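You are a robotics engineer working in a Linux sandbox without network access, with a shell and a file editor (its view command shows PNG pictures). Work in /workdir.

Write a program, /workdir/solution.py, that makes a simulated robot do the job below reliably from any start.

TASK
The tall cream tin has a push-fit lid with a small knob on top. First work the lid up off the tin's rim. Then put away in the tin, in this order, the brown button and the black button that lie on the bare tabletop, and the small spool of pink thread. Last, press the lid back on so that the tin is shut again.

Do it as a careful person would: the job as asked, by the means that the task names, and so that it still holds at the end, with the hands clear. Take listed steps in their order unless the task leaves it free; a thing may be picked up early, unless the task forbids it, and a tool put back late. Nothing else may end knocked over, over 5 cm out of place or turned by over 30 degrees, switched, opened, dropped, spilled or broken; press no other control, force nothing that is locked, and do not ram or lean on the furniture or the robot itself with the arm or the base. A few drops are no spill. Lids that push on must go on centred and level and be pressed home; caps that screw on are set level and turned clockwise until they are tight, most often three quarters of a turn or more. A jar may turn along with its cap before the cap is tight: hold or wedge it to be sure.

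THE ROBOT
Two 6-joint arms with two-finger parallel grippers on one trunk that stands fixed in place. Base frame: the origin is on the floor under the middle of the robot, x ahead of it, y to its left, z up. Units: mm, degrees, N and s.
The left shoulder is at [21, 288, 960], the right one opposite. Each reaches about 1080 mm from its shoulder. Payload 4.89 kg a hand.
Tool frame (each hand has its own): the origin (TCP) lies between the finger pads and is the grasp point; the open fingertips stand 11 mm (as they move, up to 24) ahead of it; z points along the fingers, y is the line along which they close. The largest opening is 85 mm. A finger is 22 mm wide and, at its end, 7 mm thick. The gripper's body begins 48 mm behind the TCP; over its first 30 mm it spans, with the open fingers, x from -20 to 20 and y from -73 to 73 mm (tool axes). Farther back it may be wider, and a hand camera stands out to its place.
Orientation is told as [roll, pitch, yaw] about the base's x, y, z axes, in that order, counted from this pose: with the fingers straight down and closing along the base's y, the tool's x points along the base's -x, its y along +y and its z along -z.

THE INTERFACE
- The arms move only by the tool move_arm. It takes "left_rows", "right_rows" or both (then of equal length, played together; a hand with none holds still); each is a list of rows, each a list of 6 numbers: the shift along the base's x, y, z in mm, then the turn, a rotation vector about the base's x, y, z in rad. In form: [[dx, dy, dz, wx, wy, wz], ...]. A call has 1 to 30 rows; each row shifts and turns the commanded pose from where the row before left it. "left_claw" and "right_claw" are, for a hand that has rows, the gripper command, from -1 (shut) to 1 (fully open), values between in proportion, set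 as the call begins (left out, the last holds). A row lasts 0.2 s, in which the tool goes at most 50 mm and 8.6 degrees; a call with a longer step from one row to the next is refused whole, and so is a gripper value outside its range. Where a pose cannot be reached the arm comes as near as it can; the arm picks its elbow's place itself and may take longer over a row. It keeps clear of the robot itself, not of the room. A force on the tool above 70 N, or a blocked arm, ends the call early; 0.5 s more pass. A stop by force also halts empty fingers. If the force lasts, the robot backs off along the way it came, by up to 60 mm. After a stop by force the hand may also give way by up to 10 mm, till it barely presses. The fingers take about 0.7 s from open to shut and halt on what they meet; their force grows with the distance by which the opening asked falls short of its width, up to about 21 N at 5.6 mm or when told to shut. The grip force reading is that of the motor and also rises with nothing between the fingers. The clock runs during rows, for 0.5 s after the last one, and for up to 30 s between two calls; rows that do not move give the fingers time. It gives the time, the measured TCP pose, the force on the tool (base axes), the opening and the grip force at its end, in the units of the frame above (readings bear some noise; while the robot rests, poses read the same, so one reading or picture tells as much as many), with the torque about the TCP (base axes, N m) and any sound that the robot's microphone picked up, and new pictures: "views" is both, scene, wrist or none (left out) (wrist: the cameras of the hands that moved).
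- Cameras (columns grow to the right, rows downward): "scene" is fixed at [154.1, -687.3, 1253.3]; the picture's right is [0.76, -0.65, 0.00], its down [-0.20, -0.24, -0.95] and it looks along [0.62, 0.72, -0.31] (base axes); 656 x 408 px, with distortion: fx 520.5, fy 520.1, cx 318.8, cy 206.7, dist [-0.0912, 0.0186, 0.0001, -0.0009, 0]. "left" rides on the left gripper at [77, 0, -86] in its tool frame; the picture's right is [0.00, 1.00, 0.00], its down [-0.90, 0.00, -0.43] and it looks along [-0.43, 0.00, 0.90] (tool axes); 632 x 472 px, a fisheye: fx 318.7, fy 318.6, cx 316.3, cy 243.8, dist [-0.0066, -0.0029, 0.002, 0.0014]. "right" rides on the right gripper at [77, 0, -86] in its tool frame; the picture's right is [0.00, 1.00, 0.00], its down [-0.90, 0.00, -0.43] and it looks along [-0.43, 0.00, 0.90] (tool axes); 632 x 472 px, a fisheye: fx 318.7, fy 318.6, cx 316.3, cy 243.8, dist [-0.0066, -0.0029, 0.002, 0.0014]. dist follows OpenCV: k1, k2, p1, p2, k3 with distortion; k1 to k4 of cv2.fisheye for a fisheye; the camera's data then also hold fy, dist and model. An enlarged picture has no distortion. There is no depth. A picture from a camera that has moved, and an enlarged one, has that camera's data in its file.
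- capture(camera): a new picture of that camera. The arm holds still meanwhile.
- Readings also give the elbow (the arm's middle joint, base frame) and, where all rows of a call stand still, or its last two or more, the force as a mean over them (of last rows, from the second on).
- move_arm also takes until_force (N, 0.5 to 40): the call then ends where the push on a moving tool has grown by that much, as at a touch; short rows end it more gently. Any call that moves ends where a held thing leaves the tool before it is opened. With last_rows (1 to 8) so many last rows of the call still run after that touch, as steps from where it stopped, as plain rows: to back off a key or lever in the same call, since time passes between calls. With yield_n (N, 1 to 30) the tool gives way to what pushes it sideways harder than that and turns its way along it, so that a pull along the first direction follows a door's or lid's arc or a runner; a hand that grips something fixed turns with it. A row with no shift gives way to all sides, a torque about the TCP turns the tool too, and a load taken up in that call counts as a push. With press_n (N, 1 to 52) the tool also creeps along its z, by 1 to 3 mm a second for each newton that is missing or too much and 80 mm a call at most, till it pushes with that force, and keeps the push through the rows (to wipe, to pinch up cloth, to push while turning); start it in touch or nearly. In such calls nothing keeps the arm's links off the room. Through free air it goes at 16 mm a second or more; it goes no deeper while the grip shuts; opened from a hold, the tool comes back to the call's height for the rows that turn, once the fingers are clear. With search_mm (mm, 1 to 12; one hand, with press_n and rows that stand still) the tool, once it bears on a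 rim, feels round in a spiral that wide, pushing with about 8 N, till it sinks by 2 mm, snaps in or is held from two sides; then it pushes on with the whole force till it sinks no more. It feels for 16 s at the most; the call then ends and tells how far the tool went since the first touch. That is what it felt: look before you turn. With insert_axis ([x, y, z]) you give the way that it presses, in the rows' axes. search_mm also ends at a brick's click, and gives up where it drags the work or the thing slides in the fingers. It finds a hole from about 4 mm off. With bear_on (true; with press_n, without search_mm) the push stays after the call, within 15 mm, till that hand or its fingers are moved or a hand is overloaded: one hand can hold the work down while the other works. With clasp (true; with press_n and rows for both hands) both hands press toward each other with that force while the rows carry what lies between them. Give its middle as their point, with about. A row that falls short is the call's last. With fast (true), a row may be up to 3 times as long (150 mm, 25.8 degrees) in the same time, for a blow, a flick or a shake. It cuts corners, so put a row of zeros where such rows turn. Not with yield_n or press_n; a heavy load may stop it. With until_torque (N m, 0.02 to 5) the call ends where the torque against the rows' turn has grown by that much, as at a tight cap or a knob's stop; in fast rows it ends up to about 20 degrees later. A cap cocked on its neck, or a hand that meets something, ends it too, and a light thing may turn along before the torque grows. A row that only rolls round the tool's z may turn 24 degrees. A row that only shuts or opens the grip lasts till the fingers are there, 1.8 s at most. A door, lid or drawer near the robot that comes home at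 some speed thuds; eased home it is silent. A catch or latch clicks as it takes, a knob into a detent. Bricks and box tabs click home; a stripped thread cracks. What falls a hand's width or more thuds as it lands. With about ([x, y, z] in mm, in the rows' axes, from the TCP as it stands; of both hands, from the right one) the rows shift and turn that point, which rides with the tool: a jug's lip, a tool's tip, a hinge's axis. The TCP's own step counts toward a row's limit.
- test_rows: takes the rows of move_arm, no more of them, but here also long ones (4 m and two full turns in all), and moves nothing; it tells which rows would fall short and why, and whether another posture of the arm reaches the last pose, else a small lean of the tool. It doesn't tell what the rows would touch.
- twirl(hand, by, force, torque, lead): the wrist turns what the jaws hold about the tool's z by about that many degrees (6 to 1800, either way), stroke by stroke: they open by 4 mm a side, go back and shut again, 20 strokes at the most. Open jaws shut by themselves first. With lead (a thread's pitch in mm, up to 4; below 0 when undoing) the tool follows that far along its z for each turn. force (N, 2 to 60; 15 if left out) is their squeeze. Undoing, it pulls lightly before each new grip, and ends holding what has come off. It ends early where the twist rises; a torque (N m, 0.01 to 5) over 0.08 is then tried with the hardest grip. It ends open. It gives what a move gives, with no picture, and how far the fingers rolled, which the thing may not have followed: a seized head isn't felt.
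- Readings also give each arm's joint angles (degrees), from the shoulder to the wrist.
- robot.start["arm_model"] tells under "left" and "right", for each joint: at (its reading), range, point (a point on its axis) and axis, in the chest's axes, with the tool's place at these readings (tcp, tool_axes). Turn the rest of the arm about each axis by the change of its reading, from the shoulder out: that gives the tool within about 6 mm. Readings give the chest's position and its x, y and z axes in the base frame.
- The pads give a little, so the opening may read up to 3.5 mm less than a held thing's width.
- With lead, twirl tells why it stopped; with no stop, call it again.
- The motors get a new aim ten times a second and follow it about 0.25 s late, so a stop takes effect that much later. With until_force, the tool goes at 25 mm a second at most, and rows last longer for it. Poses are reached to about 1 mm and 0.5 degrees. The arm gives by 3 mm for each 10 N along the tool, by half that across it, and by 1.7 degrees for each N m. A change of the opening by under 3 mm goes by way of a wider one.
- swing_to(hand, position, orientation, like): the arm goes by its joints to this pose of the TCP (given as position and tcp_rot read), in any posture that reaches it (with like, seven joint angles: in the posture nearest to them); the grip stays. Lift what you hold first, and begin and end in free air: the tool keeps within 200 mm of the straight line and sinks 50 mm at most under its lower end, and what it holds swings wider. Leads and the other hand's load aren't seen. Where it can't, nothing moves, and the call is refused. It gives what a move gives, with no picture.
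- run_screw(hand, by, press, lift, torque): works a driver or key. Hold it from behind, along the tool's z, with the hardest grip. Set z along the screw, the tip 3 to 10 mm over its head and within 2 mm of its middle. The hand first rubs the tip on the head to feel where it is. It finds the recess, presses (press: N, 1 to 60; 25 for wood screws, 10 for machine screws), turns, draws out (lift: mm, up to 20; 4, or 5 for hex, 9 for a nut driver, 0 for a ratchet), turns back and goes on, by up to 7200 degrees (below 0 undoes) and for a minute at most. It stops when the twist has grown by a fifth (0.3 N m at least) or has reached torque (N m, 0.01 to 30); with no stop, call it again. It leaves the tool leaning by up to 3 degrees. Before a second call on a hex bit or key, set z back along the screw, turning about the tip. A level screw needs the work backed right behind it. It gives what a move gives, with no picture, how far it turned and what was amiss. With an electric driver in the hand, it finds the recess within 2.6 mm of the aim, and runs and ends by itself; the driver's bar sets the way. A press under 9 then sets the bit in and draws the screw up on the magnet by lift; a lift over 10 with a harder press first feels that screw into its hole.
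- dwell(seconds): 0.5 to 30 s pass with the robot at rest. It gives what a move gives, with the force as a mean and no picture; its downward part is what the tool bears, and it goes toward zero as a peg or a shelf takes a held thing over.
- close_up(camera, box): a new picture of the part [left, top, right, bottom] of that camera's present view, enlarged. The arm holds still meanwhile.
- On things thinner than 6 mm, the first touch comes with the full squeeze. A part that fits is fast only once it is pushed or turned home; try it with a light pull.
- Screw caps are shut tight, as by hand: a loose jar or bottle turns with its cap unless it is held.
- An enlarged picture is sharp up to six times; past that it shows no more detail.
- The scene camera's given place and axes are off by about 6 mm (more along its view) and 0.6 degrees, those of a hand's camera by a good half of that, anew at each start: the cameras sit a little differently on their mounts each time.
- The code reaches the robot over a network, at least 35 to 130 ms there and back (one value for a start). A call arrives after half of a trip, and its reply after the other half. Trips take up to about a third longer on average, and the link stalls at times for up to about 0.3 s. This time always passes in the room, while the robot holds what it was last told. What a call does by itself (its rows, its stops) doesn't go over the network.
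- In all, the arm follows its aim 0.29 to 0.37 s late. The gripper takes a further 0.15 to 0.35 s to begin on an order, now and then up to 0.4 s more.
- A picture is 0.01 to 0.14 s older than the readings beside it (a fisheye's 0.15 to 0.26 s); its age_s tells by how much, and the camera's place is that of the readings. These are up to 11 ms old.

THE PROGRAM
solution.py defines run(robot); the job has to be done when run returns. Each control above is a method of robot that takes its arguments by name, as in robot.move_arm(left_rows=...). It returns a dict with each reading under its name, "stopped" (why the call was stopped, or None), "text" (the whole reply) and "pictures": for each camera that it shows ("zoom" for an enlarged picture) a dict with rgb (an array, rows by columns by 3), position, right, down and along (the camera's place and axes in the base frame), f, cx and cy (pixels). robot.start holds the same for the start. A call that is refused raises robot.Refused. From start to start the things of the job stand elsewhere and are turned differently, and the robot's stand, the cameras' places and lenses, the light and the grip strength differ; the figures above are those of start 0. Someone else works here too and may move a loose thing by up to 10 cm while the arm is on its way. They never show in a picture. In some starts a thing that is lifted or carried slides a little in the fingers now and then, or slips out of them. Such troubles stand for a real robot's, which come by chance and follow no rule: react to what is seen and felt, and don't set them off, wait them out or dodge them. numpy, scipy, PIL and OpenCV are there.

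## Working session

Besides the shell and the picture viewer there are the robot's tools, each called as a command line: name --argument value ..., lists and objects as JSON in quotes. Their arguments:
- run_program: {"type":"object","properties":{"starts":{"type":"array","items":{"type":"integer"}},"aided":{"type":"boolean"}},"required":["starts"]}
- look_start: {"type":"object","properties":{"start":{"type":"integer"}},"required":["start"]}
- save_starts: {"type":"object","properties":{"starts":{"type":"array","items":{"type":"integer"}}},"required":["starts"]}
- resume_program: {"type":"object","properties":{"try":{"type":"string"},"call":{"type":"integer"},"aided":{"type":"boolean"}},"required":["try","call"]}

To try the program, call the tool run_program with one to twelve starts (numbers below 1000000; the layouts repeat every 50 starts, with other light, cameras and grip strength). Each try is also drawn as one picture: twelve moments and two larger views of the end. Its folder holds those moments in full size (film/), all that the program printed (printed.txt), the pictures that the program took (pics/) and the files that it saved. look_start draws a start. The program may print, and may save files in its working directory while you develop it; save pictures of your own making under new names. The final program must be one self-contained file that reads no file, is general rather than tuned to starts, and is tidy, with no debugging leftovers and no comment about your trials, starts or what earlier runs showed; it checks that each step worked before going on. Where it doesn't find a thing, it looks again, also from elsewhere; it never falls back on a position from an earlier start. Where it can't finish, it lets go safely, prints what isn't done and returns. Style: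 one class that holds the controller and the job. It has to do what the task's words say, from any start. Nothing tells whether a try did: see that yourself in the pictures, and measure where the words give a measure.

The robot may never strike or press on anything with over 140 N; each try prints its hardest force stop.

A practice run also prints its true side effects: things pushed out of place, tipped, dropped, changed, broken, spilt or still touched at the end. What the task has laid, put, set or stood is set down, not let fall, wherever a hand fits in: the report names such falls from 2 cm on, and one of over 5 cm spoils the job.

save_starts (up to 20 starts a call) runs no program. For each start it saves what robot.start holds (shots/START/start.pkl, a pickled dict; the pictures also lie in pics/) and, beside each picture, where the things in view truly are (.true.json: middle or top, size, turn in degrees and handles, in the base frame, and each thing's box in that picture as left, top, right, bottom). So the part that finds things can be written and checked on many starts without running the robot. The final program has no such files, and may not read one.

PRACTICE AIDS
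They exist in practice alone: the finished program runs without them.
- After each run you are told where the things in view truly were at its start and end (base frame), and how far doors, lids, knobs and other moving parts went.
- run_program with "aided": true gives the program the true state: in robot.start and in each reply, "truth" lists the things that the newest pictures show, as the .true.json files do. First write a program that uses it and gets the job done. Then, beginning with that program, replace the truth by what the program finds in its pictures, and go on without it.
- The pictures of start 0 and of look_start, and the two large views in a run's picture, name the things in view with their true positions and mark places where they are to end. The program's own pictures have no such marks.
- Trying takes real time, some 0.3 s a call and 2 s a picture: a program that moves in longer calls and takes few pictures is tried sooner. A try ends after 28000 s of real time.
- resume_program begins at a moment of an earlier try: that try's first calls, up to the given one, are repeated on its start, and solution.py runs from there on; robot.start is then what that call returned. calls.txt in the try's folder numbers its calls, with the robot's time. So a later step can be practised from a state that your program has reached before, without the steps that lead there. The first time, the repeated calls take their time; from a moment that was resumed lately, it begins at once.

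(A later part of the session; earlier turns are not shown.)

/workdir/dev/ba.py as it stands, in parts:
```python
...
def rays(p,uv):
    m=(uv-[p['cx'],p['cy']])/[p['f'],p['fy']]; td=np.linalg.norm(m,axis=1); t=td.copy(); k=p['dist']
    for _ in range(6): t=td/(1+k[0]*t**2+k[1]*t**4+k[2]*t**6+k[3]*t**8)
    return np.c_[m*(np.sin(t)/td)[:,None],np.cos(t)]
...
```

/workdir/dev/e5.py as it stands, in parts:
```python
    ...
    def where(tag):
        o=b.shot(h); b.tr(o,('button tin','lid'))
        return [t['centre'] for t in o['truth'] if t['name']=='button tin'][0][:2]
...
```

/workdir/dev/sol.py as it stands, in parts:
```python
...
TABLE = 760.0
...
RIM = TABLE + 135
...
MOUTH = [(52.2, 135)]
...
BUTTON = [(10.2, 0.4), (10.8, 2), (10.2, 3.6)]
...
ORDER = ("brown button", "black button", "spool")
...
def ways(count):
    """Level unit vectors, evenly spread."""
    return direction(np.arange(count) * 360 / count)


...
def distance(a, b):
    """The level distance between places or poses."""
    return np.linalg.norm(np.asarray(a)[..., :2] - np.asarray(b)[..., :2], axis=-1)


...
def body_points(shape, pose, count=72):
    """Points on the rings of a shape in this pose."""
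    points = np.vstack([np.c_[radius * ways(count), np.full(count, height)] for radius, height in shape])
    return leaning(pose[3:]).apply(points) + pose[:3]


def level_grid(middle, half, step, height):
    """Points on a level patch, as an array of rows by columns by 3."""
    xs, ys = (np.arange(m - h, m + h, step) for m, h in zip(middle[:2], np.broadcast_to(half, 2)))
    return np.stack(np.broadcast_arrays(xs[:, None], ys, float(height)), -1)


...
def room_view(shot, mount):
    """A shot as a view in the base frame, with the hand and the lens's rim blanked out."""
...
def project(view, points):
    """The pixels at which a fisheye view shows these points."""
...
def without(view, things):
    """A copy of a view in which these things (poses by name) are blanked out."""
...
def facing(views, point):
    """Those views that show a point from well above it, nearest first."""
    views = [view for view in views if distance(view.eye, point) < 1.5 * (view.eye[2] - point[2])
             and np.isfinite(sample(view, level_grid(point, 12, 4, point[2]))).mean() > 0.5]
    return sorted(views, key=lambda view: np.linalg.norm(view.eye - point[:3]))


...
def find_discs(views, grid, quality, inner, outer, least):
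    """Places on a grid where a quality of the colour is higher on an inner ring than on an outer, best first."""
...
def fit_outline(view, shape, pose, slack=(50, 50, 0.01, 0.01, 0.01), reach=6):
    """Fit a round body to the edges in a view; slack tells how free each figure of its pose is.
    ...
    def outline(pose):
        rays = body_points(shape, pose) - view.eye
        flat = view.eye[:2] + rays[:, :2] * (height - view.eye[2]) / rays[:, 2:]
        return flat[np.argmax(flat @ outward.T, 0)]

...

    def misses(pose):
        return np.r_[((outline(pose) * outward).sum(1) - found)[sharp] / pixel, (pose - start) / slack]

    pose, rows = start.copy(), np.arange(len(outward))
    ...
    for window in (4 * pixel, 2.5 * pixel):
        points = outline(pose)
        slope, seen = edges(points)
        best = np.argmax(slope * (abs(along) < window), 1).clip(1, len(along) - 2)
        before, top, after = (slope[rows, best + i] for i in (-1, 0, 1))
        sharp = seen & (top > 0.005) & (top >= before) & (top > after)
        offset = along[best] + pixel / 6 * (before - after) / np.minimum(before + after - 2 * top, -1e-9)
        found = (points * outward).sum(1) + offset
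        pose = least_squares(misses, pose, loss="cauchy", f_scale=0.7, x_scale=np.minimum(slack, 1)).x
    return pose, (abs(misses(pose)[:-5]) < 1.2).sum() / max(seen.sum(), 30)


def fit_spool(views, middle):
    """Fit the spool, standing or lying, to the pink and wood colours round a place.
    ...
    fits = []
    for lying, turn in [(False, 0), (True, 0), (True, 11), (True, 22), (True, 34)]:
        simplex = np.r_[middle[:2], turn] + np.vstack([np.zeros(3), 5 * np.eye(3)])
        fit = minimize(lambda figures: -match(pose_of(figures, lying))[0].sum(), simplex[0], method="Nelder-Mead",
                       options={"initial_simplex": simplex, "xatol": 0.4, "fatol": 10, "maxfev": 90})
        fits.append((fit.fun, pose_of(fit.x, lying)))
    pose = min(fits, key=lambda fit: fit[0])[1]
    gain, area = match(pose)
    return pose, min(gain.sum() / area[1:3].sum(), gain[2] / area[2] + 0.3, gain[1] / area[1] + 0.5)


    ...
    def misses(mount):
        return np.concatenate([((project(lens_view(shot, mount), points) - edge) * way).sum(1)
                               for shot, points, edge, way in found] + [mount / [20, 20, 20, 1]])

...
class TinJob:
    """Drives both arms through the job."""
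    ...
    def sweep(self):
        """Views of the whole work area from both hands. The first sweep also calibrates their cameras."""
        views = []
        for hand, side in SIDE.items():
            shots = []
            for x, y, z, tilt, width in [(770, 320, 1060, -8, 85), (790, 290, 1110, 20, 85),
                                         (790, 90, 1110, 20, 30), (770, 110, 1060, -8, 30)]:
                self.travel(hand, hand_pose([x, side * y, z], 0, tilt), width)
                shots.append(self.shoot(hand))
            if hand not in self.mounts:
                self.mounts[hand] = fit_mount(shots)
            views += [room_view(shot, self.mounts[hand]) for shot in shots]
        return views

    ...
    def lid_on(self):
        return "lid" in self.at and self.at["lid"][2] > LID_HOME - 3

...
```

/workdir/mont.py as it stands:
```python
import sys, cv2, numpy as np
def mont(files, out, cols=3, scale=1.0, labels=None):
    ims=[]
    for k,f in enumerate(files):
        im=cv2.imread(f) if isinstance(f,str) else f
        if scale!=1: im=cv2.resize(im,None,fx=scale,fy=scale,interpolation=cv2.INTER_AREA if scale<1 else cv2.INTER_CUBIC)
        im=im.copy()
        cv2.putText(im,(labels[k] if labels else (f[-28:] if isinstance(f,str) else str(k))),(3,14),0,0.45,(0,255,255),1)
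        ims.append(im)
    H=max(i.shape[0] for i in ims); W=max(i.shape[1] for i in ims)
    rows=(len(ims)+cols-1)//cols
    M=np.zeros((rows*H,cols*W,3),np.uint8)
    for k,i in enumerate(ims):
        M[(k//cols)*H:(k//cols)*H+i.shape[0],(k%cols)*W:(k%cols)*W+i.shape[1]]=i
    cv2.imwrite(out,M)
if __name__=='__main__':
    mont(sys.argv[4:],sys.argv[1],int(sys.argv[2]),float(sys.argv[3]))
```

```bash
        cost += 0.15 * distance(places, self.pose(load.hand)) + np.maximum(175 - distance(places, self.at["tin"]), 0)
        cost += 1000 * ((room < 8) | (things < 8) | ~in_reach(load.hand, raised(poses, 175 if load.name == "lid" else 40)))
        if load.name == "lid":
            for name in ORDER:
                cost += 0.3 * np.maximum(300 - distance(places, self.at[name]), 0) if name in self.at else 0
        else:
            cost += 1.5 * np.maximum(distance(places, ARM_BASE[self.tin_hand()]) - 885, 0)
        if cost.min() > 1000:
            raise RuntimeError(f"there is no free place for the {load.name}")
        return places[np.argmin(cost)], poses[np.argmin(cost)]

    def plan_release(self):
        """The deepest pose in the tin from which the fingers can let the load go."""
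        hand, tin, balls = self.load.hand, self.at["tin"], self.load_balls()
        yaw = heading(hand, tin)
        shift, tilt = (values.ravel() for values in np.meshgrid(np.arange(-10, 31, 2.5), np.arange(0, 34.0)))
        poses = hand_pose(np.c_[tin[:2] + shift[:, None] * direction(yaw), 0 * shift], yaw, tilt)
        centres, radii = carried(balls, poses), balls[:, 3] + 4
        inside = np.maximum(MOUTH[0][0] - distance(centres, tin), 0)
        lowest = RIM + np.sqrt(np.maximum(radii ** 2 - inside ** 2, 0)) - centres[..., 2]
        poses[:, 2] = np.where(inside < radii, lowest, TABLE).max(1)
        fine = in_reach(hand, raised(poses, RIM + 40 - poses[:, 2:3]))
        return poses[np.argmin(poses[:, 2] + 0.2 * tilt + 1000 * ~fine)]

    # Handling

    def pick_up(self, name, hands=tuple(SIDE)):
        """Look at a thing from above and from close by, and grip it."""
        for _ in range(8):
            plan = self.plan_grasp(name, hands)
            hand, before = plan.hand, dict(self.at)
            self.travel(hand, raised(plan.pose, max(TRANSIT - plan.pose[2], 60)), plan.opening)
            if not self.recheck(hand, name):
                self.search(name)
                continue
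            if any(distance(self.at[other], before[other]) > 12 for other in before):
                continue
            self.move(hand, raised(plan.pose, 45), step=25)
            if not self.recheck(hand, name) or distance(self.at[name], before[name]) > 15:
                continue
            if self.close_on(plan):
                return
        raise RuntimeError(f"the {name} could not be picked up")

    def close_on(self, plan):
        """Lower the open fingers round a thing and shut them. False, and open again, if they don't hold it."""
        hand, name = plan.hand, plan.name
        point = [*self.at[name][:2], (self.at[name][2] if name == "lid" else TABLE) + plan.height]
        goal = hand_pose(point, plan.pose[3], plan.tilt, plan.offset)
        flat = "button" in name
        self.settle(hand, raised(goal, 8 if flat else 26), 1.2)
        met = self.touch(hand, raised(goal, -6 * flat))
        if self.pose(hand)[2] > goal[2] + (1.8 if flat else 5) and met:
            return False
        if flat:
            self.move(hand, raised(self.pose(hand), tip_reach(plan.width) - tip_reach(plan.opening) + 0.3))
        self.grip(hand, 0)
        if abs(self.width(hand) - plan.width) > (4 if name != "spool" else 22):
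            self.grip(hand, plan.opening)
            return False
        plan.width = self.width(hand)
        self.load = plan
        del self.at[name]
        return True

    def carry(self, goal):
        """Take the load to just over a pose, clear of everything. False if it is lost on the way."""
        hand, balls = self.load.hand, self.load_balls()
        start = self.pose(hand)
        for height in np.arange(max(start[2] + 20, goal[2]), TRANSIT + 15, 5):
            way = np.linspace(start, goal, 25)
            way[:, 2] = height
            things, clutter = self.gaps(way, balls)
            if things.min() > 14 and clutter.min() > min(8, clutter[0], clutter[-1]) - 1:
                break
        self.rise(hand, height, step=20)
        if self.holds():
            self.move(hand, way[-1], step=30)
        return self.holds()

    def set_down(self):
        """Stand the load on a free place. False if it is lost on the way."""
        load = self.load
        place, goal = self.plan_set_down()
        if not self.carry(raised(goal, 20)):
            return False
        self.move(load.hand, raised(goal, 14), step=20)
        if not self.holds():
            return False
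        self.touch(load.hand, raised(goal, -6), force=2)
        self.grip(load.hand, load.opening)
        self.load = None
        lying = load.name == "spool" and load.height < 20
        self.at[load.name] = np.r_[place[:2], TABLE + (load.name == "spool") * (14 if lying else 21.5), 0, 0]
        return True

    def let_go(self):
        """Stand whatever is held on the table."""
        if self.holds():
            try:
                self.set_down()
            except (RuntimeError, self.robot.Refused):
                self.touch(self.load.hand, raised(self.load.pose, 0))
                self.grip(self.load.hand, self.load.opening)

    # The steps

    def open_tin(self):
        for _ in range(5):
            self.pick_up("lid", [self.tin_hand()])
            hand = self.load.hand
            self.move(hand, raised(self.pose(hand), 8), step=2)
            self.play(hand, np.zeros((4, 6)))
            self.move(hand, raised(self.pose(hand), 18), step=5)
            if not (self.holds() and self.set_down()):
                self.search("lid", self.pose(hand))
            if not self.lid_on():
                return
        raise RuntimeError("the lid does not stay off")

    def put_away(self, name):
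        hands = tuple(SIDE)
        for _ in range(8):
            self.pick_up(name, hands)
            hand = self.load.hand
            if not self.serves_tin(hand):
                if self.set_down():
                    hands = [self.tin_hand()]
                    continue
            elif self.lower_into_tin():
                return
            hands = tuple(SIDE)
            self.search(name, self.pose(hand))
        raise RuntimeError(f"the {name} keeps slipping from the fingers")

    def lower_into_tin(self):
        """Let the load go deep in the tin. False if it is lost outside."""
        load, hand = self.load, self.load.hand
        hang = 50 if load.name == "spool" else 28
        for _ in range(4):
            goal, before = self.plan_release(), self.at["tin"]
            if not self.carry(raised(goal, RIM + hang + 14 - goal[2])):
                return False
            seen = self.spot("tin", [self.look(hand)], before, 125)
            if not self.holds():
                return False
            if not seen or distance(self.at["tin"], before) > 10:
                continue
            goal = self.plan_release()
            self.settle(hand, raised(goal, RIM + hang - 20 - goal[2] + 22), 1.5)
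            if self.holds():
                self.touch(hand, goal)
            if self.holds() and self.pose(hand)[2] > RIM + hang - 25:
                continue
            self.grip(hand, load.width + 9)
            self.grip(hand, 0)
            if not self.holds():
                return True
        raise RuntimeError(f"the {load.name} could not be lowered into the tin")

    def shut_tin(self):
        for _ in range(6):
            self.pick_up("lid", [self.tin_hand()])
            hand = self.load.hand
            if self.seat_lid() and self.press_lid(hand):
                return
            if self.holds() and self.set_down():
                continue
            self.search("lid", self.pose(hand))
        raise RuntimeError("the lid does not go on")

    def seat_lid(self):
        """Line the held lid up with the rim and push it on. False if it doesn't go on."""
        load, hand, tin = self.load, self.load.hand, self.at["tin"]
        yaw = heading(hand, tin)
        sides = [tin[:2] + 85 * direction(yaw + turn) for turn in (-100, 100)]
        side = min(sides, key=lambda side: distance(side, self.pose(hand)))
        if not self.carry(hand_pose([*side, RIM + 18 + KNOB_MIDDLE], yaw, load.tilt, load.offset)):
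            return False
        view, pose = self.look(hand), self.pose(hand)
        expected = np.r_[raised(pose[:3] + tool_axes(pose) @ load.offset, -KNOB_MIDDLE), 0, 0]
        lid, share = fit_outline(view, LID, expected, slack=(3, 3, 1.5, 1.5, 1.5))
        if not (self.holds() and self.spot("tin", [without(view, {"lid": lid})], tin, 125)):
            return False
        if share < 0.3 or distance(self.at["tin"], tin) > 30 or np.linalg.norm(lid[3:]) > 4:
            return False
        foot = tool_axes(pose).T @ (lid[:3] - pose[:3])
        over = hand_pose([*self.at["tin"][:2], RIM], yaw, load.tilt, foot)
        self.move(hand, raised(over, 14), step=20)
        for _ in range(6):
            if not self.settle(hand, raised(over, 4), 0.5):
                return False
            self.touch(hand, raised(over, -10), force=2)
            if not self.holds():
                return False
            if self.pose(hand)[2] < over[2] - 7:
                self.touch(hand, raised(self.pose(hand), -14), force=12)
                self.grip(hand, load.opening)
                self.load = None
                self.at["lid"] = np.r_[self.at["tin"][:2], LID_HOME, 0, 0]
                return True
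            self.move(hand, raised(self.pose(hand), 4))
        return False

    def press_lid(self, hand):
        """Press on the knob with shut fingers. True if the lid then sits at its full depth."""
        self.move(hand, raised(self.pose(hand), 30), step=15)
        if not self.recheck(hand, "lid"):
            return False
        tin, tilt = self.at["tin"], np.array(self.tilt_over_tin(hand))
        goal = hand_pose([*tin[:2], LID_HOME + KNOB_TOP + 0.5], heading(hand, tin), tilt, pad_point(0, tilt, 0.5))
        self.grip(hand, 0)
        self.settle(hand, raised(goal, 14), 1.5)
        self.touch(hand, raised(goal, -10), force=15)
        return abs(self.pose(hand)[2] - goal[2]) < 3


def run(robot):
    TinJob(robot).run()
E
cat > dev/wrap.py <<'E'


# ---- development wrapper
import pickle, time, traceback
np.set_printoptions(precision=1, suppress=True, linewidth=220)
LOG = dict(shots=[], events=[])
def short(v):
    if isinstance(v, SimpleNamespace): return {k: short(x) for k, x in vars(v).items() if k in ('name','hand','pose','tilt','width','cost')}
    if isinstance(v, np.ndarray): return str(np.round(v, 1))
    if isinstance(v, (list, tuple)): return [short(x) for x in v][:3]
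    if isinstance(v, float): return round(float(v), 1)
    return v
class Dev(TinJob):
    truth = []; depth = 0; calls = 0
    def say(self, *a): print(f"{self.calls:3d} {self.reading['time_s']:6.1f} " + ' ' * self.depth, *a)
    def play(self, hand, rows, width=None, **o):
        ok = super().play(hand, rows, width, **o); r = self.reading; self.calls += 1 + (len(rows) - 1) // 30
        if r.get('heard') or (r['stopped'] and ('until_force' not in o or 'left the' in r['stopped'])) or self.verbose:
            self.say('  .', hand[0], np.round(rows.sum(0)[:3], 1), self.pose(hand), 'w', self.width(hand), 'F', r.get(hand + '_mean force', r[hand + '_force']), 'T', r[hand + '_torque'], (r['stopped'] or '')[:40], r.get('heard', ''))
        return ok
    verbose = False
    def shoot(self, hand):
        self.play(hand, np.zeros((1, 6))); o = self.robot.capture(camera=hand); self.calls += 1
        s = SimpleNamespace(picture=o['pictures'][hand], pose=self.pose(hand), width=self.width(hand))
        self.truth = o.get('truth') or []
        LOG['shots'].append(dict(hand=hand, picture=s.picture, pose=s.pose, width=s.width, truth=self.truth, at=dict(self.at), call=self.calls, load=self.load and vars(self.load)))
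        return s
    def spot(self, name, views, *a):
        ok = super().spot(name, views, *a); msg = ''
        key = {'tin': 'button tin', 'lid': 'lid', 'spool': 'thread spool'}.get(name, 'button')
        T = [t for t in self.truth if t['name'] == key]
        if ok:
            msg = str(self.at[name])
            if T:
                t = min(T, key=lambda t: distance(t['centre'], self.at[name])); e = self.at[name][:2] - t['centre'][:2]
                msg += f" err {e} tz {t['centre'][2]} tilt {t['tilt']}" + (' BIGERR' if np.linalg.norm(e) > 6 else '')
        else: msg = 'MISS ' + str([t['centre'] for t in T])
        self.say('  spot', f"#{len(LOG['shots']) - 1}x{len(views)}", name, msg)
        return ok
def traced(name, verbose=False):
    def f(self, *a, **k):
        if not name.startswith('plan'): self.say(name, short(a) if a else '')
        self.depth += 1; old = self.verbose; self.verbose = verbose or (old and name in ('carry',))
        try: r = getattr(TinJob, name)(self, *a, **k)
        finally: self.depth -= 1; self.verbose = old
        if r is False or name.startswith('plan'): self.say(name, '->', short(r))
        return r
    setattr(Dev, name, f)
for n in 'survey search open_tin put_away pick_up close_on plan_grasp plan_set_down plan_release set_down lower_into_tin shut_tin seat_lid press_lid'.split():
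    if hasattr(TinJob, n): traced(n, n in VERBOSE)
_fit = fit_outline
def fit_outline(view, shape, pose, *a, **k):
    r = _fit(view, shape, pose, *a, **k)
    if shape is LID and 'slack' in k: print('      lid fit', np.round(r[0] - pose, 1), round(r[1], 2), 'at', r[0][:3], [(t['centre'], t['tilt']) for t in JOB.truth if t['name'] == 'lid'])
    return r
def run(robot):
    global JOB
    import io, contextlib
    JOB = j = Dev(robot); buf = io.StringIO()
    with contextlib.redirect_stdout(buf):
        try: j.run()
        except Exception: print(traceback.format_exc())
    text = buf.getvalue(); open('trace.txt', 'w').write(text)
    LOG['mounts'] = j.mounts; LOG['truth'] = robot.start.get('truth')
    for s in LOG['shots']: s['picture'] = {**s['picture'], 'rgb': cv2.imencode('.png', s['picture']['rgb'])[1]}
    pickle.dump(LOG, open('log.pkl', 'wb'))
    print('slips', text.count('left the'), 'searches', text.count(' search '), 'seats', text.count('seat_lid \n'), 'BIGERR', text.count('BIGERR'), 't', j.reading['time_s'], text.strip().splitlines()[-1][:150])
E
cat > mk.sh <<'E'
#!/bin/bash
# build the development version: mk.sh "seat_lid press_lid"
cd /workdir; (cat dev/sol.py; echo "VERBOSE = '$1'.split()"; cat dev/wrap.py) > solution.py; python3 -m py_compile solution.py
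E
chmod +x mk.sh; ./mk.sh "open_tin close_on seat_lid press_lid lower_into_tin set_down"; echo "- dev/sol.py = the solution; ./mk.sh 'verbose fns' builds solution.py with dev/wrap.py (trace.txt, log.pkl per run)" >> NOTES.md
```

```text
(no output)
```

run_program --starts '[3]' --aided true

```text
start 3: the program ran to its end; ended at 459 s after 349 calls; force stops 0; side effects: none; picture: runs/012_start3/film.png
truly, at the start (base frame, mm): button tin middle [941.0, 35.0, 827.0], turned -131.0 degrees; button middle [766.0, -123.0, 762.0], turned 73.0 degrees; button middle [893.0, 295.0, 762.0], turned -4.0 degrees; thread spool middle [872.0, 339.0, 781.0], turned -22.0 degrees
truly, at the end (base frame, mm): button tin middle [941.0, 35.0, 827.0], turned -131.0 degrees; button middle [893.0, 295.0, 762.0], turned -4.0 degrees; thread spool middle [872.0, 339.0, 781.0], turned -22.0 degrees
truly, parts that move: zip tape turns from 0 (shut) to 100 (open) degrees: -0 at the start, -0 to -0 on the way, -0 at the end; zip tape turns from 0 (shut) to 100 (open) degrees: 0.2 at the start, 0.2 to 0.2 on the way, 0.2 at the end; zip tape turns from 0 (shut) to 100 (open) degrees: 0 at the start, 0 to 0 on the way, 0 at the end; zip tape turns from 0 (shut) to 100 (open) degrees: 0 at the start, 0 to 0 on the way, 0 at the end; zip tape turns from 0 (shut) to 100 (open) degrees: 0.3 at the start, 0.3 to 0.3 on the way, 0.3 at the end; zip tape turns from 0 (shut) to 100 (open) degrees: -0 at the start, -0 to -0 on the way, -0 at the end; zip tape turns from 0 (shut) to 100 (open) degrees: -0.1 at the start, -0.1 to -0.1 on the way, -0.1 at the end; zip tape turns from 0 (shut) to 100 (open) degrees: 0.1 at the start, 0.1 to 0.1 on the way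, 0.1 at the end
slips 0 searches 7 seats 0 BIGERR 2 t 458.9 Stopped: the black button could not be picked up. Not done: put the black button into the tin; put the spool into the tin; press the lid on.
```

```bash
cd /workdir && cut -c1-210 runs/012_start3/trace.txt | head -130
```

```text
  0    0.0  survey 
 26   27.9     spot #7x8 lid [938.8  35.2 881.   -0.   -0. ] err [-2.2  0.2] tz 903.0 tilt 0
 26   27.9     spot #7x8 spool [871.4 337.9 781.5   0.   -0. ] err [-0.6 -1.1] tz 781.0 tilt 0
 26   27.9     spot #7x8 black button MISS [[766.0, -123.0, 762.0], [893.0, 295.0, 762.0]]
 26   27.9   search ['black button']
 52   59.8      spot #15x8 black button MISS [[766.0, -123.0, 762.0], [893.0, 295.0, 762.0]]
 59   73.8      spot #17x2 black button [893.2 295.4 760.    0.   -0. ] err [0.2 0.4] tz 762.0 tilt 0
 59   73.8     spot #17x8 brown button [ 763.4 -122.9  760.    -0.    -0. ] err [-2.6  0.1] tz 762.0 tilt 0
 59   73.8  open_tin 
 59   73.8   pick_up ['lid', ['left']]
 59   73.8    plan_grasp -> {'name': 'lid', 'hand': 'left', 'pose': '[934.2  37.2 935.6 -23.6  16.5  -7.2]', 'tilt': 18.0, 'width': 21, 'cost': 22.2}
 62   77.9      spot #18x1 lid [940.2  35.4 881.   -0.   -0. ] err [-0.8  0.4] tz 903.0 tilt 0
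 65   79.8      spot #19x1 lid [940.6  35.2 881.   -0.   -0. ] err [-0.4  0.2] tz 903.0 tilt 0
 65   79.8    close_on [{'name': 'lid', 'hand': 'left', 'pose': '[934.2  37.2 935.6 -23.6  16.5  -7.2]', 'tilt': 18.0, 'width': 21, 'cost': 22.2}]
 66   81.1       . l [  1.3   0.7 -19.3] [936.6  37.8 961.7 -23.7  16.5  -7.2] w 48.6 F [-0.2, 0.6, 0.4] T [0.03, -0.01, 0.02]  
 67   83.2       . l [ -0.7  -0.6 -26.1] [936.5  36.4 936.2 -23.7  16.5  -7.2] w 48.6 F [0.3, 0.2, -0.2] T [0.0, -0.01, 0.01]  
 68   85.3       . l [0. 0. 0.] [936.5  36.5 936.4 -23.7  16.5  -7.2] w 20.3 F [0.12, 0.19, 0.28] T [-0.07, 0.04, 0.0]  
 69   87.0     . l [0. 0. 8.] [936.3  36.5 943.9 -23.7  16.5  -7.2] w 20.3 F [0.4, -0.1, -0.5] T [0.02, 0.0, 0.0]  pop
 70   88.5     . l [0. 0. 0.] [936.3  36.5 944.  -23.7  16.5  -7.2] w 20.3 F [0.04, -0.18, -0.69] T [0.02, 0.0, -0.01]  
 71   90.0     . l [ 0.  0. 18.] [936.3  36.5 961.5 -23.7  16.5  -7.2] w 20.3 F [-0.2, 0.1, 0.0] T [0.0, -0.01, -0.01]  
 71   90.0   set_down 
 71   90.0    plan_set_down -> ['[842. 176. 760.]', '[837.2 177.5 814.6 -17.3  17.2  -5.4]']
 72   91.4      . l [ 0.  0. 20.] [936.3  37.6 982.3 -23.7  17.3  -7.4] w 20.3 F [-0.4, 0.2, -1.1] T [0.01, 0.0, 0.01]  
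 73   93.3      . l [-99.1 139.9  -0.8] [836.6 176.5 981.4 -17.1  17.3  -5.5] w 20.3 F [-0.1, 0.3, -0.2] T [0.01, 0.01, -0.01]  
 74   95.6      . l [   0.6    1.  -152.8] [838.  177.  828.3 -17.1  17.2  -5.5] w 20.3 F [-1.2, 0.2, -0.5] T [0.01, 0.0, -0.01]  
 75   97.3      . l [ -0.8   0.5 -19.7] [838.  178.2 815.3 -17.5  17.   -5.3] w 20.3 F [-0.1, -0.8, 0.3] T [-0.04, -0.05, 0.0] stopped in row 5 (left hand): the force  
 76   99.4      . l [0. 0. 0.] [838.  178.2 815.4 -17.5  17.   -5.3] w 48.0 F [-0.15, 0.07, 0.06] T [-0.02, 0.0, 0.01]  
 76   99.4  put_away ['brown button']
 76   99.4   pick_up ['brown button', ['left', 'right']]
 76   99.4    plan_grasp -> {'name': 'brown button', 'hand': 'left', 'pose': '[ 763.4 -122.9  784.2  -37.7    0.    -0. ]', 'tilt': 0.0, 'width': 22, 'cost': 4.4}
 80  104.6      spot #20x1 brown button [ 764.7 -122.8  760.    -0.     0. ] err [-1.3  0.2] tz 762.0 tilt 0
 83  107.5      spot #21x1 brown button [ 765.7 -122.9  760.    -0.     0. ] err [-0.3  0.1] tz 762.0 tilt 0
 83  107.5    close_on [{'name': 'brown button', 'hand': 'left', 'pose': '[ 763.4 -122.9  784.2  -37.7    0.    -0. ]', 'tilt': 0.0, 'width': 22, 'cost': 4.4}]
 84  109.0       . l [  2.1  -0.1 -37.7] [ 766.6 -122.8  791.3  -37.6   -0.1   -0.1] w 40.1 F [0.2, 0.4, 0.4] T [-0.02, 0.01, 0.01]  
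 85  110.5       . l [ -0.9  -0.1 -13.1] [ 765.2 -122.6  782.2  -37.6    0.     0. ] w 40.1 F [-0.2, 0.0, 0.8] T [0.05, -0.03, -0.01] stopped in row 4 (left hand): the force  
 86  111.4       . l [0.  0.  1.9] [ 765.4 -122.6  784.7  -37.6   -0.1   -0.1] w 40.1 F [-0.2, -0.4, -1.0] T [-0.02, 0.01, -0.04]  
 87  113.3       . l [0. 0. 0.] [ 765.3 -122.6  784.8  -37.6   -0.1   -0.1] w 22.0 F [0.01, -0.15, -0.09] T [-0.04, -0.03, -0.01]  
 87  113.3   lower_into_tin 
 87  113.3    plan_release -> [949.7  31.2 878.3 -23.6  18.3  -8. ]
 88  115.7      . l [  0.    0.  157.2] [ 764.8 -122.6  941.2  -37.6    1.3   -1.1] w 22.0 F [0.2, -0.1, -0.4] T [0.03, 0.01, -0.03]  
 89  118.2      . l [184.9 153.8   0.8] [950.3  32.1 942.8 -23.8  18.9  -8.4] w 22.0 F [-0.2, -0.1, 0.9] T [-0.01, -0.01, 0.0]  
 90  119.1      . l [0. 0. 0.] [950.3  32.1 942.7 -23.8  18.8  -8.3] w 22.0 F [-0.08, 0.34, 0.07] T [0.01, -0.02, 0.01]  
 91  119.1      spot #22x1 tin [940.5  34.7 760.   -0.    0. ] err [-0.5 -0.3] tz 827.0 tilt 0
 91  119.1    plan_release -> [949.7  30.7 878.3 -23.6  18.3  -8. ]
 92  120.3      . l [ -0.6  -1.4 -17.7] [949.2  30.4 924.4 -23.7  18.4  -8.2] w 22.0 F [-0.2, 0.5, -0.3] T [-0.01, 0.0, -0.01]  
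 93  123.4      . l [  0.5   0.3 -46.1] [949.1  30.4 878.4 -23.7  18.4  -8.2] w 22.0 F [-0.1, 0.4, 0.3] T [0.02, 0.0, 0.0]  
 94  125.3      . l [0. 0. 0.] [949.1  30.3 878.5 -23.8  18.5  -7.7] w 31.6 F [-0.05, 0.01, -0.12] T [0.0, -0.02, 0.03]  
 95  127.2      . l [0. 0. 0.] [949.1  30.3 878.5 -23.8  18.5  -7.7] w 0.0 F [0.12, -0.06, -0.25] T [-0.02, -0.03, -0.02]  
 95  127.2  put_away ['black button']
 95  127.2   pick_up ['black button', ['left', 'right']]
 95  127.2    plan_grasp -> {'name': 'black button', 'hand': 'left', 'pose': '[893.2 295.4 784.2 -48.5   0.   -0. ]', 'tilt': 0.0, 'width': 22, 'cost': 5.6}
 99  131.8      spot #23x1 lid [842.  178.4 760.   -0.   -0. ] err [-1.   1.4] tz 782.0 tilt 0
 99  131.8      spot #23x1 spool MISS [[872.0, 339.0, 781.0]]
 99  131.8      spot #23x1 black button MISS [[959.0, 30.0, 766.0], [893.0, 295.0, 762.0]]
 99  131.8    search ['black button']
105  139.9       spot #25x2 tin MISS [[941.0, 35.0, 827.0]]
105  139.9       spot #25x2 black button MISS [[959.0, 30.0, 766.0], [893.0, 295.0, 762.0]]
130  167.1       spot #33x8 tin MISS [[941.0, 35.0, 827.0]]
130  167.1       spot #33x8 black button MISS [[959.0, 30.0, 766.0], [893.0, 295.0, 762.0]]
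137  181.2       spot #35x2 tin [939.7  34.8 760.   -0.   -0. ] err [-1.3 -0.2] tz 827.0 tilt 0
137  181.2       spot #35x2 black button [892.4 295.8 760.    0.   -0. ] err [-0.6  0.8] tz 762.0 tilt 0
137  181.2    plan_grasp -> {'name': 'black button', 'hand': 'left', 'pose': '[892.4 295.8 784.2 -48.5   0.   -0. ]', 'tilt': 0.0, 'width': 22, 'cost': 5.6}
140  185.4      spot #36x1 lid [841.8 178.8 760.   -0.   -0. ] err [-1.2  1.8] tz 782.0 tilt 0
140  185.4      spot #36x1 spool MISS [[872.0, 339.0, 781.0]]
140  185.4      spot #36x1 black button MISS [[959.0, 30.0, 766.0], [893.0, 295.0, 762.0]]
140  185.4    search ['black button']
146  193.5       spot #38x2 tin MISS [[941.0, 35.0, 827.0]]
146  193.5       spot #38x2 black button MISS [[959.0, 30.0, 766.0], [893.0, 295.0, 762.0]]
171  219.0       spot #46x8 tin MISS [[941.0, 35.0, 827.0]]
171  219.0       spot #46x8 black button MISS [[959.0, 30.0, 766.0], [893.0, 295.0, 762.0]]
178  233.1       spot #48x2 tin [939.5  34.2 760.   -0.    0. ] err [-1.5 -0.8] tz 827.0 tilt 0
178  233.1       spot #48x2 black button [893.  295.5 760.    0.   -0. ] err [0.  0.5] tz 762.0 tilt 0
178  233.1    plan_grasp -> {'name': 'black button', 'hand': 'left', 'pose': '[893.  295.5 784.2 -48.5   0.   -0. ]', 'tilt': 0.0, 'width': 22, 'cost': 5.6}
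181  239.2      spot #49x1 lid [841.7 178.7 760.    0.   -0. ] err [-1.3  1.7] tz 782.0 tilt 0
181  239.2      spot #49x1 spool MISS [[872.0, 339.0, 781.0]]
181  239.2      spot #49x1 black button [874.3 305.9 760.    0.   -0. ] err [-18.7  10.9] tz 762.0 tilt 0 BIGERR
181  239.2    plan_grasp -> {'name': 'black button', 'hand': 'left', 'pose': '[874.4 303.6 785.2 -88.   -0.2   6. ]', 'tilt': -6.0, 'width': 22, 'cost': 13.1}
184  242.4      spot #50x1 lid MISS [[843.0, 177.0, 782.0]]
184  242.4      spot #50x1 spool MISS [[872.0, 339.0, 781.0]]
184  242.4      spot #50x1 black button MISS [[959.0, 30.0, 766.0], [893.0, 295.0, 762.0]]
184  242.4    search ['black button']
190  250.5       spot #52x2 tin MISS [[941.0, 35.0, 827.0]]
190  250.5       spot #52x2 black button MISS [[959.0, 30.0, 766.0], [893.0, 295.0, 762.0]]
215  279.5       spot #60x8 tin MISS [[941.0, 35.0, 827.0]]
215  279.5       spot #60x8 black button MISS [[959.0, 30.0, 766.0], [893.0, 295.0, 762.0]]
222  293.9       spot #62x2 tin [940.  35. 760.  -0.  -0.] err [-1. -0.] tz 827.0 tilt 0
222  293.9       spot #62x2 black button [892.9 295.1 760.    0.   -0. ] err [-0.1  0.1] tz 762.0 tilt 0
222  293.9    plan_grasp -> {'name': 'black button', 'hand': 'left', 'pose': '[892.9 295.1 784.2 -48.5   0.   -0. ]', 'tilt': 0.0, 'width': 22, 'cost': 5.6}
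225  298.4      spot #63x1 lid [841.6 178.7 760.    0.   -0. ] err [-1.4  1.7] tz 782.0 tilt 0
225  298.4      spot #63x1 spool MISS [[872.0, 339.0, 781.0]]
225  298.4      spot #63x1 black button MISS [[959.0, 30.0, 766.0], [893.0, 295.0, 762.0]]
225  298.4    search ['black button']
231  306.4       spot #65x2 tin MISS [[941.0, 35.0, 827.0]]
231  306.4       spot #65x2 black button MISS [[959.0, 30.0, 766.0], [893.0, 295.0, 762.0]]
256  332.2       spot #73x8 tin MISS [[941.0, 35.0, 827.0]]
256  332.2       spot #73x8 black button MISS [[959.0, 30.0, 766.0], [893.0, 295.0, 762.0]]
263  346.4       spot #75x2 tin [940.   34.9 760.   -0.    0. ] err [-1.  -0.1] tz 827.0 tilt 0
263  346.4       spot #75x2 black button [892.9 295.2 760.    0.   -0. ] err [-0.1  0.2] tz 762.0 tilt 0
263  346.4    plan_grasp -> {'name': 'black button', 'hand': 'left', 'pose': '[892.9 295.2 784.2 -48.5   0.   -0. ]', 'tilt': 0.0, 'width': 22, 'cost': 5.6}
266  350.7      spot #76x1 lid [841.6 178.5 760.    0.   -0. ] err [-1.4  1.5] tz 782.0 tilt 0
266  350.7      spot #76x1 spool MISS [[872.0, 339.0, 781.0]]
266  350.7      spot #76x1 black button MISS [[959.0, 30.0, 766.0], [893.0, 295.0, 762.0]]
266  350.7    search ['black button']
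272  358.1       spot #78x2 tin MISS [[941.0, 35.0, 827.0]]
272  358.1       spot #78x2 black button MISS [[959.0, 30.0, 766.0], [893.0, 295.0, 762.0]]
297  383.8       spot #86x8 tin MISS [[941.0, 35.0, 827.0]]
297  383.8       spot #86x8 black button MISS [[959.0, 30.0, 766.0], [893.0, 295.0, 762.0]]
304  398.1       spot #88x2 tin [939.7  34.  760.   -0.    0. ] err [-1.3 -1. ] tz 827.0 tilt 0
304  398.1       spot #88x2 black button [892.2 295.2 760.    0.   -0. ] err [-0.8  0.2] tz 762.0 tilt 0
304  398.1    plan_grasp -> {'name': 'black button', 'hand': 'left', 'pose': '[892.2 295.2 784.2 -48.5   0.   -0. ]', 'tilt': 0.0, 'width': 22, 'cost': 5.6}
307  402.4      spot #89x1 lid [841.7 178.5 760.    0.   -0. ] err [-1.3  1.5] tz 782.0 tilt 0
307  402.4      spot #89x1 spool MISS [[872.0, 339.0, 781.0]]
307  402.4      spot #89x1 black button [871.  315.7 760.    0.   -0. ] err [-22.   20.7] tz 762.0 tilt 0 BIGERR
307  402.4    plan_grasp -> {'name': 'black button', 'hand': 'left', 'pose': '[871.2 313.4 785.2 -87.3  -0.3   6. ]', 'tilt': -6.0, 'width': 22, 'cost': 24.4}
310  405.7      spot #90x1 lid [842.2 179.2 760.    0.   -0. ] err [-0.8  2.2] tz 782.0 tilt 0
310  405.7      spot #90x1 spool MISS [[872.0, 339.0, 781.0]]
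310  405.7      spot #90x1 black button MISS [[959.0, 30.0, 766.0], [893.0, 295.0, 762.0]]
310  405.7    search ['black button']
316  413.8       spot #92x2 tin MISS [[941.0, 35.0, 827.0]]
316  413.8       spot #92x2 black button MISS [[959.0, 30.0, 766.0], [893.0, 295.0, 762.0]]
341  439.3       spot #100x8 tin MISS [[941.0, 35.0, 827.0]]
341  439.3       spot #100x8 black button MISS [[959.0, 30.0, 766.0], [893.0, 295.0, 762.0]]
348  453.8       spot #102x2 tin [940.1  33.7 760.   -0.    0. ] err [-0.9 -1.3] tz 827.0 tilt 0
348  453.8       spot #102x2 black button [892.6 295.  760.    0.   -0. ] err [-0.4  0. ] tz 762.0 tilt 0
Stopped: the black button could not be picked up. Not done: put the black button into the tin; put the spool into the tin; press the lid on.
```

```bash
cd /workdir && cat > dev/off.py <<'E'
import sys,pickle,glob,time,warnings; sys.path[:0]=['dev','.']
warnings.simplefilter('ignore')
import sol
from sol import *
from mont import mont
np.set_printoptions(precision=2,suppress=True,linewidth=200)
class Run:
    def __init__(s,name):
        s.name=name; s.D=pickle.load(open(glob.glob(f'runs/{name}*/log.pkl')[0] if '_' not in name else f'runs/{name}/log.pkl','rb')); s.S=s.D['shots']; s.c={}
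    def shot(s,i):
        e=s.S[i]; p=dict(e['picture']); p['rgb']=cv2.imdecode(p['rgb'],1); return SimpleNamespace(picture=p,pose=e['pose'],width=e['width'])
    def view(s,i):
        sh=s.shot(i); v=room_view(sh,s.D['mounts'][s.S[i]['hand']]); v.raw=sh.picture['rgb']; return v
    def job(s,i):
        j=TinJob(SimpleNamespace(start={})); j.at=dict(s.S[i]['at']); return j
    def true(s,i,name): return [np.array(t['centre'],float) for t in s.S[i]['truth'] if t['name']==name]
def u8(rgb): return np.ascontiguousarray(np.where(np.isnan(rgb),[0,120,0],rgb).astype(np.uint8)[...,::-1])
def crop(v,P,half=60,scale=3,masked=False):
    c=project(v,np.asarray(P,float)[:3]); im=u8(v.rgb) if masked else np.ascontiguousarray(v.raw[...,::-1])
    return cv2.warpAffine(im,np.c_[np.eye(2)*scale,scale*(half-c)],(int(2*half*scale),)*2,flags=cv2.INTER_CUBIC)
def draw(v,shape,p,half,scale,masked=False):
    m=np.r_[p[:2],p[2]+shape[0][1]]; c=project(v,m); im=crop(v,m,half,scale,masked)
    P=body_points(shape,p); z=p[2]; rays=P-v.eye; flat=v.eye+rays*(z-v.eye[2])/rays[:,2:]; O=flat[np.argmax(flat[:,:2]@ways(72).T,0)]
    for u in (project(v,O)-c+half)*scale: cv2.circle(im,tuple(np.round(u).astype(int)),1,(0,0,255),-1)
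    return im
E
cat > dev/t9.py <<'E'
from off import *
r=Run('012_start3'); ims=[]
for i in (0,1,2,3,23,24):
    v=r.view(i); ims.append(u8(without(v,{k:p for k,p in r.S[23]['at'].items() if k in('spool','tin')}).rgb))
    p,q=fit_outline(v,BUTTON,[893,295,760,0,0]); print(i,p,q,len(facing([v],np.array([893,295,762.]))),find_discs([v],level_grid([893,295],125,2,762),darkness,8,16,.1)[:3,:2].tolist(), fit_spool([v],np.array([872,339,781.])))
mont(ims,'view/a.jpg',3,.85)
for i in range(24,34):
    v=r.view(i); print(i,fit_outline(v,MOUTH,[941,35,760,0,0],reach=10),len(facing([v],np.array([941,35,895.]))),find_discs([v],level_grid([941,35],185,2.5,RIM),darkness,46,60,.03)[:3,:2].tolist())
E
python3 dev/t9.py
```

```text
0 [892.86 294.84 760.    -0.     0.  ] 0.4166666666666667 1 [[892.0, 294.0], [868.0, 330.0]] (array([870.66, 337.43, 781.5 ,   0.  ,   0.  ]), np.float64(0.5487565599955045))
1 [892.16 295.79 760.    -0.     0.  ] 0.4861111111111111 1 [[892.0, 294.0], [868.0, 332.0]] (array([870.67, 337.82, 781.5 ,   0.  ,   0.  ]), np.float64(0.6147941792712492))
2 [893.   296.44 760.    -0.    -0.  ] 0.4027777777777778 1 [[892.0, 294.0], [868.0, 322.0], [870.0, 336.0]] (array([871.42, 338.73, 781.5 ,   0.  ,   0.  ]), np.float64(0.5998957169118355))
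3 [893.78 296.26 760.    -0.    -0.  ] 0.4444444444444444 1 [[892.0, 294.0], [870.0, 334.0]] (array([871.6 , 338.95, 781.5 ,   0.  ,  -0.  ]), np.float64(0.5881626309776113))
23 [892.93 296.53 760.    -0.     0.  ] 0.5 1 [[892.0, 296.0], [870.0, 314.0]] (array([871.95, 339.04, 781.5 ,   0.  ,   0.  ]), np.float64(-0.5763711122529847))
24 [890.83 295.51 760.    -0.     0.  ] 0.4444444444444444 1 [[892.0, 296.0], [870.0, 312.0]] (array([871.45, 339.46, 781.5 ,   0.  ,   0.  ]), np.float64(-0.36666666666666664))
24 (array([942.32,  33.43, 760.  ,  -0.  ,   0.  ]), np.float64(0.03333333333333333)) 0 []
25 (array([940.1 ,  32.47, 760.  ,  -0.  ,   0.  ]), np.float64(0.8)) 0 [[906.0, 105.0]]
26 (array([941.52,  33.5 , 760.  ,  -0.  ,   0.  ]), np.float64(0.84375)) 0 [[868.5, 60.0], [988.5, -75.0], [886.0, 75.0]]
27 (array([940.85,  33.15, 760.  ,  -0.  ,   0.  ]), np.float64(0.5416666666666666)) 1 [[938.5, 35.0], [1011.0, -77.5], [1078.5, 105.0]]
28 (array([941.32,  34.15, 760.  ,  -0.  ,  -0.  ]), np.float64(0.5)) 1 [[938.5, 35.0], [1001.0, -150.0], [1058.5, -145.0]]
29 (array([941.,  35., 760.,   0.,   0.]), np.float64(0.0)) 0 [[868.5, -32.5], [863.5, 52.5]]
30 (array([942.46,  38.04, 760.  ,  -0.  ,  -0.  ]), np.float64(0.8627450980392157)) 0 [[946.0, 37.5], [973.5, 147.5], [873.5, -82.5]]
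31 (array([939.56,  37.18, 760.  ,  -0.  ,  -0.  ]), np.float64(0.8333333333333334)) 0 [[938.5, 35.0], [991.0, -130.0], [968.5, 170.0]]
32 (array([940.04,  35.55, 760.  ,  -0.  ,  -0.  ]), np.float64(0.625)) 1 [[938.5, 35.0], [856.0, -82.5], [861.0, -12.5]]
33 (array([941.43,  35.28, 760.  ,  -0.  ,  -0.  ]), np.float64(0.6)) 0 [[966.0, 215.0], [863.5, -70.0]]
```

View /workdir/view/a.jpg

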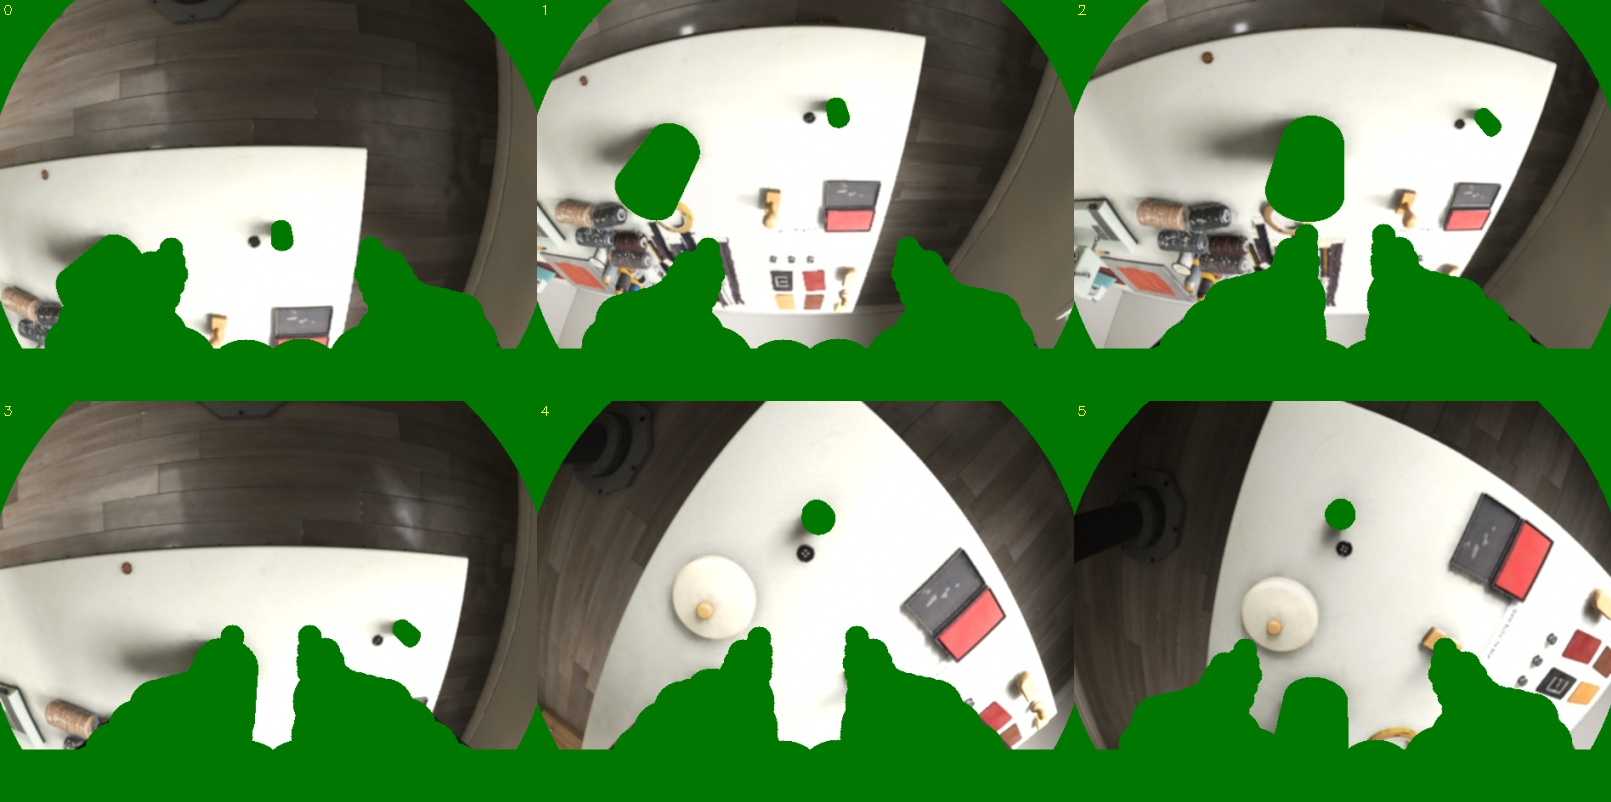

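```bash
cd /workdir && cat > dev/ed.py <<'E'
def edit(pairs,f='/workdir/dev/sol.py'):
    s=open(f).read()
    for a,b in pairs:
        assert s.count(a)==1,(s.count(a),a)
        s=s.replace(a,b)
    open(f,'w').write(s)
def swap(start,end,new,f='/workdir/dev/sol.py'):
    s=open(f).read(); assert s.count(start)==1,start
    a=s.index(start); b=s.index(end,a+1); open(f,'w').write(s[:a]+new+s[b:])
E
PYTHONPATH=dev python3 - <<'E'
from ed import *
edit([('''    def misses(pose):
        return np.r_[((outline(pose) * outward).sum(1) - found)[sharp] / pixel, (pose - start) / slack]
''','''    def misses(figures):
        pose, blur = figures[:5], figures[5]
        return np.r_[((outline(pose) * outward).sum(1) - found)[sharp] / pixel + blur, (pose - start) / slack, blur]
'''),
('''        pose = least_squares(misses, pose, loss="cauchy", f_scale=0.7, x_scale=np.minimum(slack, 1)).x
    return pose, (abs(misses(pose)[:-5]) < 1.2).sum() / max(seen.sum(), 30)
''','''        fit = least_squares(misses, np.r_[pose, 0], loss="soft_l1", f_scale=0.4, x_scale=np.minimum([*slack, 1], 1))
        pose = fit.x[:5]
    return pose, (abs(fit.fun[:-6]) < 1.2).sum() / max(seen.sum(), 30)
'''),
('''    return pose, min(gain.sum() / area[1:3].sum(), gain[2] / area[2] + 0.3, gain[1] / area[1] + 0.5)
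''','''    return pose, (gain.sum() + np.minimum(gain[1:3], 0).sum()) / area[1:3].sum()
'''),
("(770, 320, 1060, -8, 85)","(800, 320, 1070, -6, 85)"),("(770, 110, 1060, -8, 30)","(800, 110, 1070, -6, 30)"),
])
edit([('''        else: msg = 'MISS ' + str([t['centre'] for t in T])
''','''        else: msg = 'MISS ' + str([t['centre'] for t in T])
        if CHEAT and (not ok or 'BIGERR' in msg):
            if 'button' in name:
                T = [t for t in T if distance(t['centre'], self.at['tin']) > 50]
                ref = self.robot.start['truth'][1 + ORDER.index(name)]['centre']
                T = sorted(T, key=lambda t: distance(t['centre'], ref))
            if T:
                c = T[0]['centre']; ok = True
                self.at[name] = np.r_[c[:2], c[2] - 22 if name == 'lid' else TABLE + 21.5 * (name == 'spool'), 0, 0]
                if name == 'lid' and self.lid_on(): self.at['tin'] = np.r_[c[:2], TABLE, 0, 0]
'''),("'BIGERR', text.count('BIGERR'),","'BIGERR', text.count('BIGERR'), 'MISS', text.count('MISS'),")],'dev/wrap.py')
E
sed -i "s/echo \"VERBOSE = '\$1'.split()\"/echo \"VERBOSE = '\$1'.split(); CHEAT = \${2:-0}\"/" mk.sh; ./mk.sh "open_tin close_on seat_lid press_lid lower_into_tin set_down" 1; python3 dev/t9.py | cut -c1-150
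```

```text
0 [891.44 294.23 760.     0.     0.  ] 0.9583333333333334 1 [[892.0, 294.0], [868.0, 330.0]] (array([870.66, 337.43, 781.5 ,   0.  ,   0.  ]), np.floa
1 [891.28 294.16 760.     0.    -0.  ] 1.0 1 [[892.0, 294.0], [868.0, 332.0]] (array([870.67, 337.82, 781.5 ,   0.  ,   0.  ]), np.float64(0.724224521
2 [891.55 294.55 760.    -0.    -0.  ] 1.0 1 [[892.0, 294.0], [868.0, 322.0], [870.0, 336.0]] (array([871.42, 338.73, 781.5 ,   0.  ,   0.  ]), np.flo
3 [892.41 294.47 760.    -0.    -0.  ] 1.0 1 [[892.0, 294.0], [870.0, 334.0]] (array([871.6 , 338.95, 781.5 ,   0.  ,  -0.  ]), np.float64(0.588162630
23 [892.46 295.27 760.     0.     0.  ] 1.0 1 [[892.0, 296.0], [870.0, 314.0]] (array([871.95, 339.04, 781.5 ,   0.  ,   0.  ]), np.float64(0.88349570
24 [892.12 295.41 760.     0.    -0.  ] 1.0 1 [[892.0, 296.0], [870.0, 312.0]] (array([871.45, 339.46, 781.5 ,   0.  ,   0.  ]), np.float64(0.97129189
24 (array([942.32,  33.43, 760.  ,  -0.  ,   0.  ]), np.float64(0.03333333333333333)) 0 []
25 (array([940.18,  32.79, 760.  ,  -0.  ,   0.  ]), np.float64(0.8)) 0 [[906.0, 105.0]]
26 (array([938.08,  33.09, 760.  ,  -0.  ,   0.  ]), np.float64(0.9696969696969697)) 0 [[868.5, 60.0], [988.5, -75.0], [886.0, 75.0]]
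27 (array([939.2 ,  34.63, 760.  ,  -0.  ,   0.  ]), np.float64(0.9166666666666666)) 1 [[938.5, 35.0], [1011.0, -77.5], [1078.5, 105.0]]
28 (array([939.11,  34.59, 760.  ,  -0.  ,   0.  ]), np.float64(1.0)) 1 [[938.5, 35.0], [1001.0, -150.0], [1058.5, -145.0]]
29 (array([941.,  35., 760.,   0.,   0.]), np.float64(0.0)) 0 [[868.5, -32.5], [863.5, 52.5]]
30 (array([941.34,  38.16, 760.  ,  -0.  ,  -0.  ]), np.float64(1.0)) 0 [[946.0, 37.5], [973.5, 147.5], [873.5, -82.5]]
31 (array([938.82,  36.95, 760.  ,  -0.  ,  -0.  ]), np.float64(1.0)) 0 [[938.5, 35.0], [991.0, -130.0], [968.5, 170.0]]
32 (array([938.81,  35.43, 760.  ,  -0.  ,  -0.  ]), np.float64(0.9861111111111112)) 1 [[938.5, 35.0], [856.0, -82.5], [861.0, -12.5]]
33 (array([941.35,  35.33, 760.  ,  -0.  ,  -0.  ]), np.float64(0.6)) 0 [[966.0, 215.0], [863.5, -70.0]]
```

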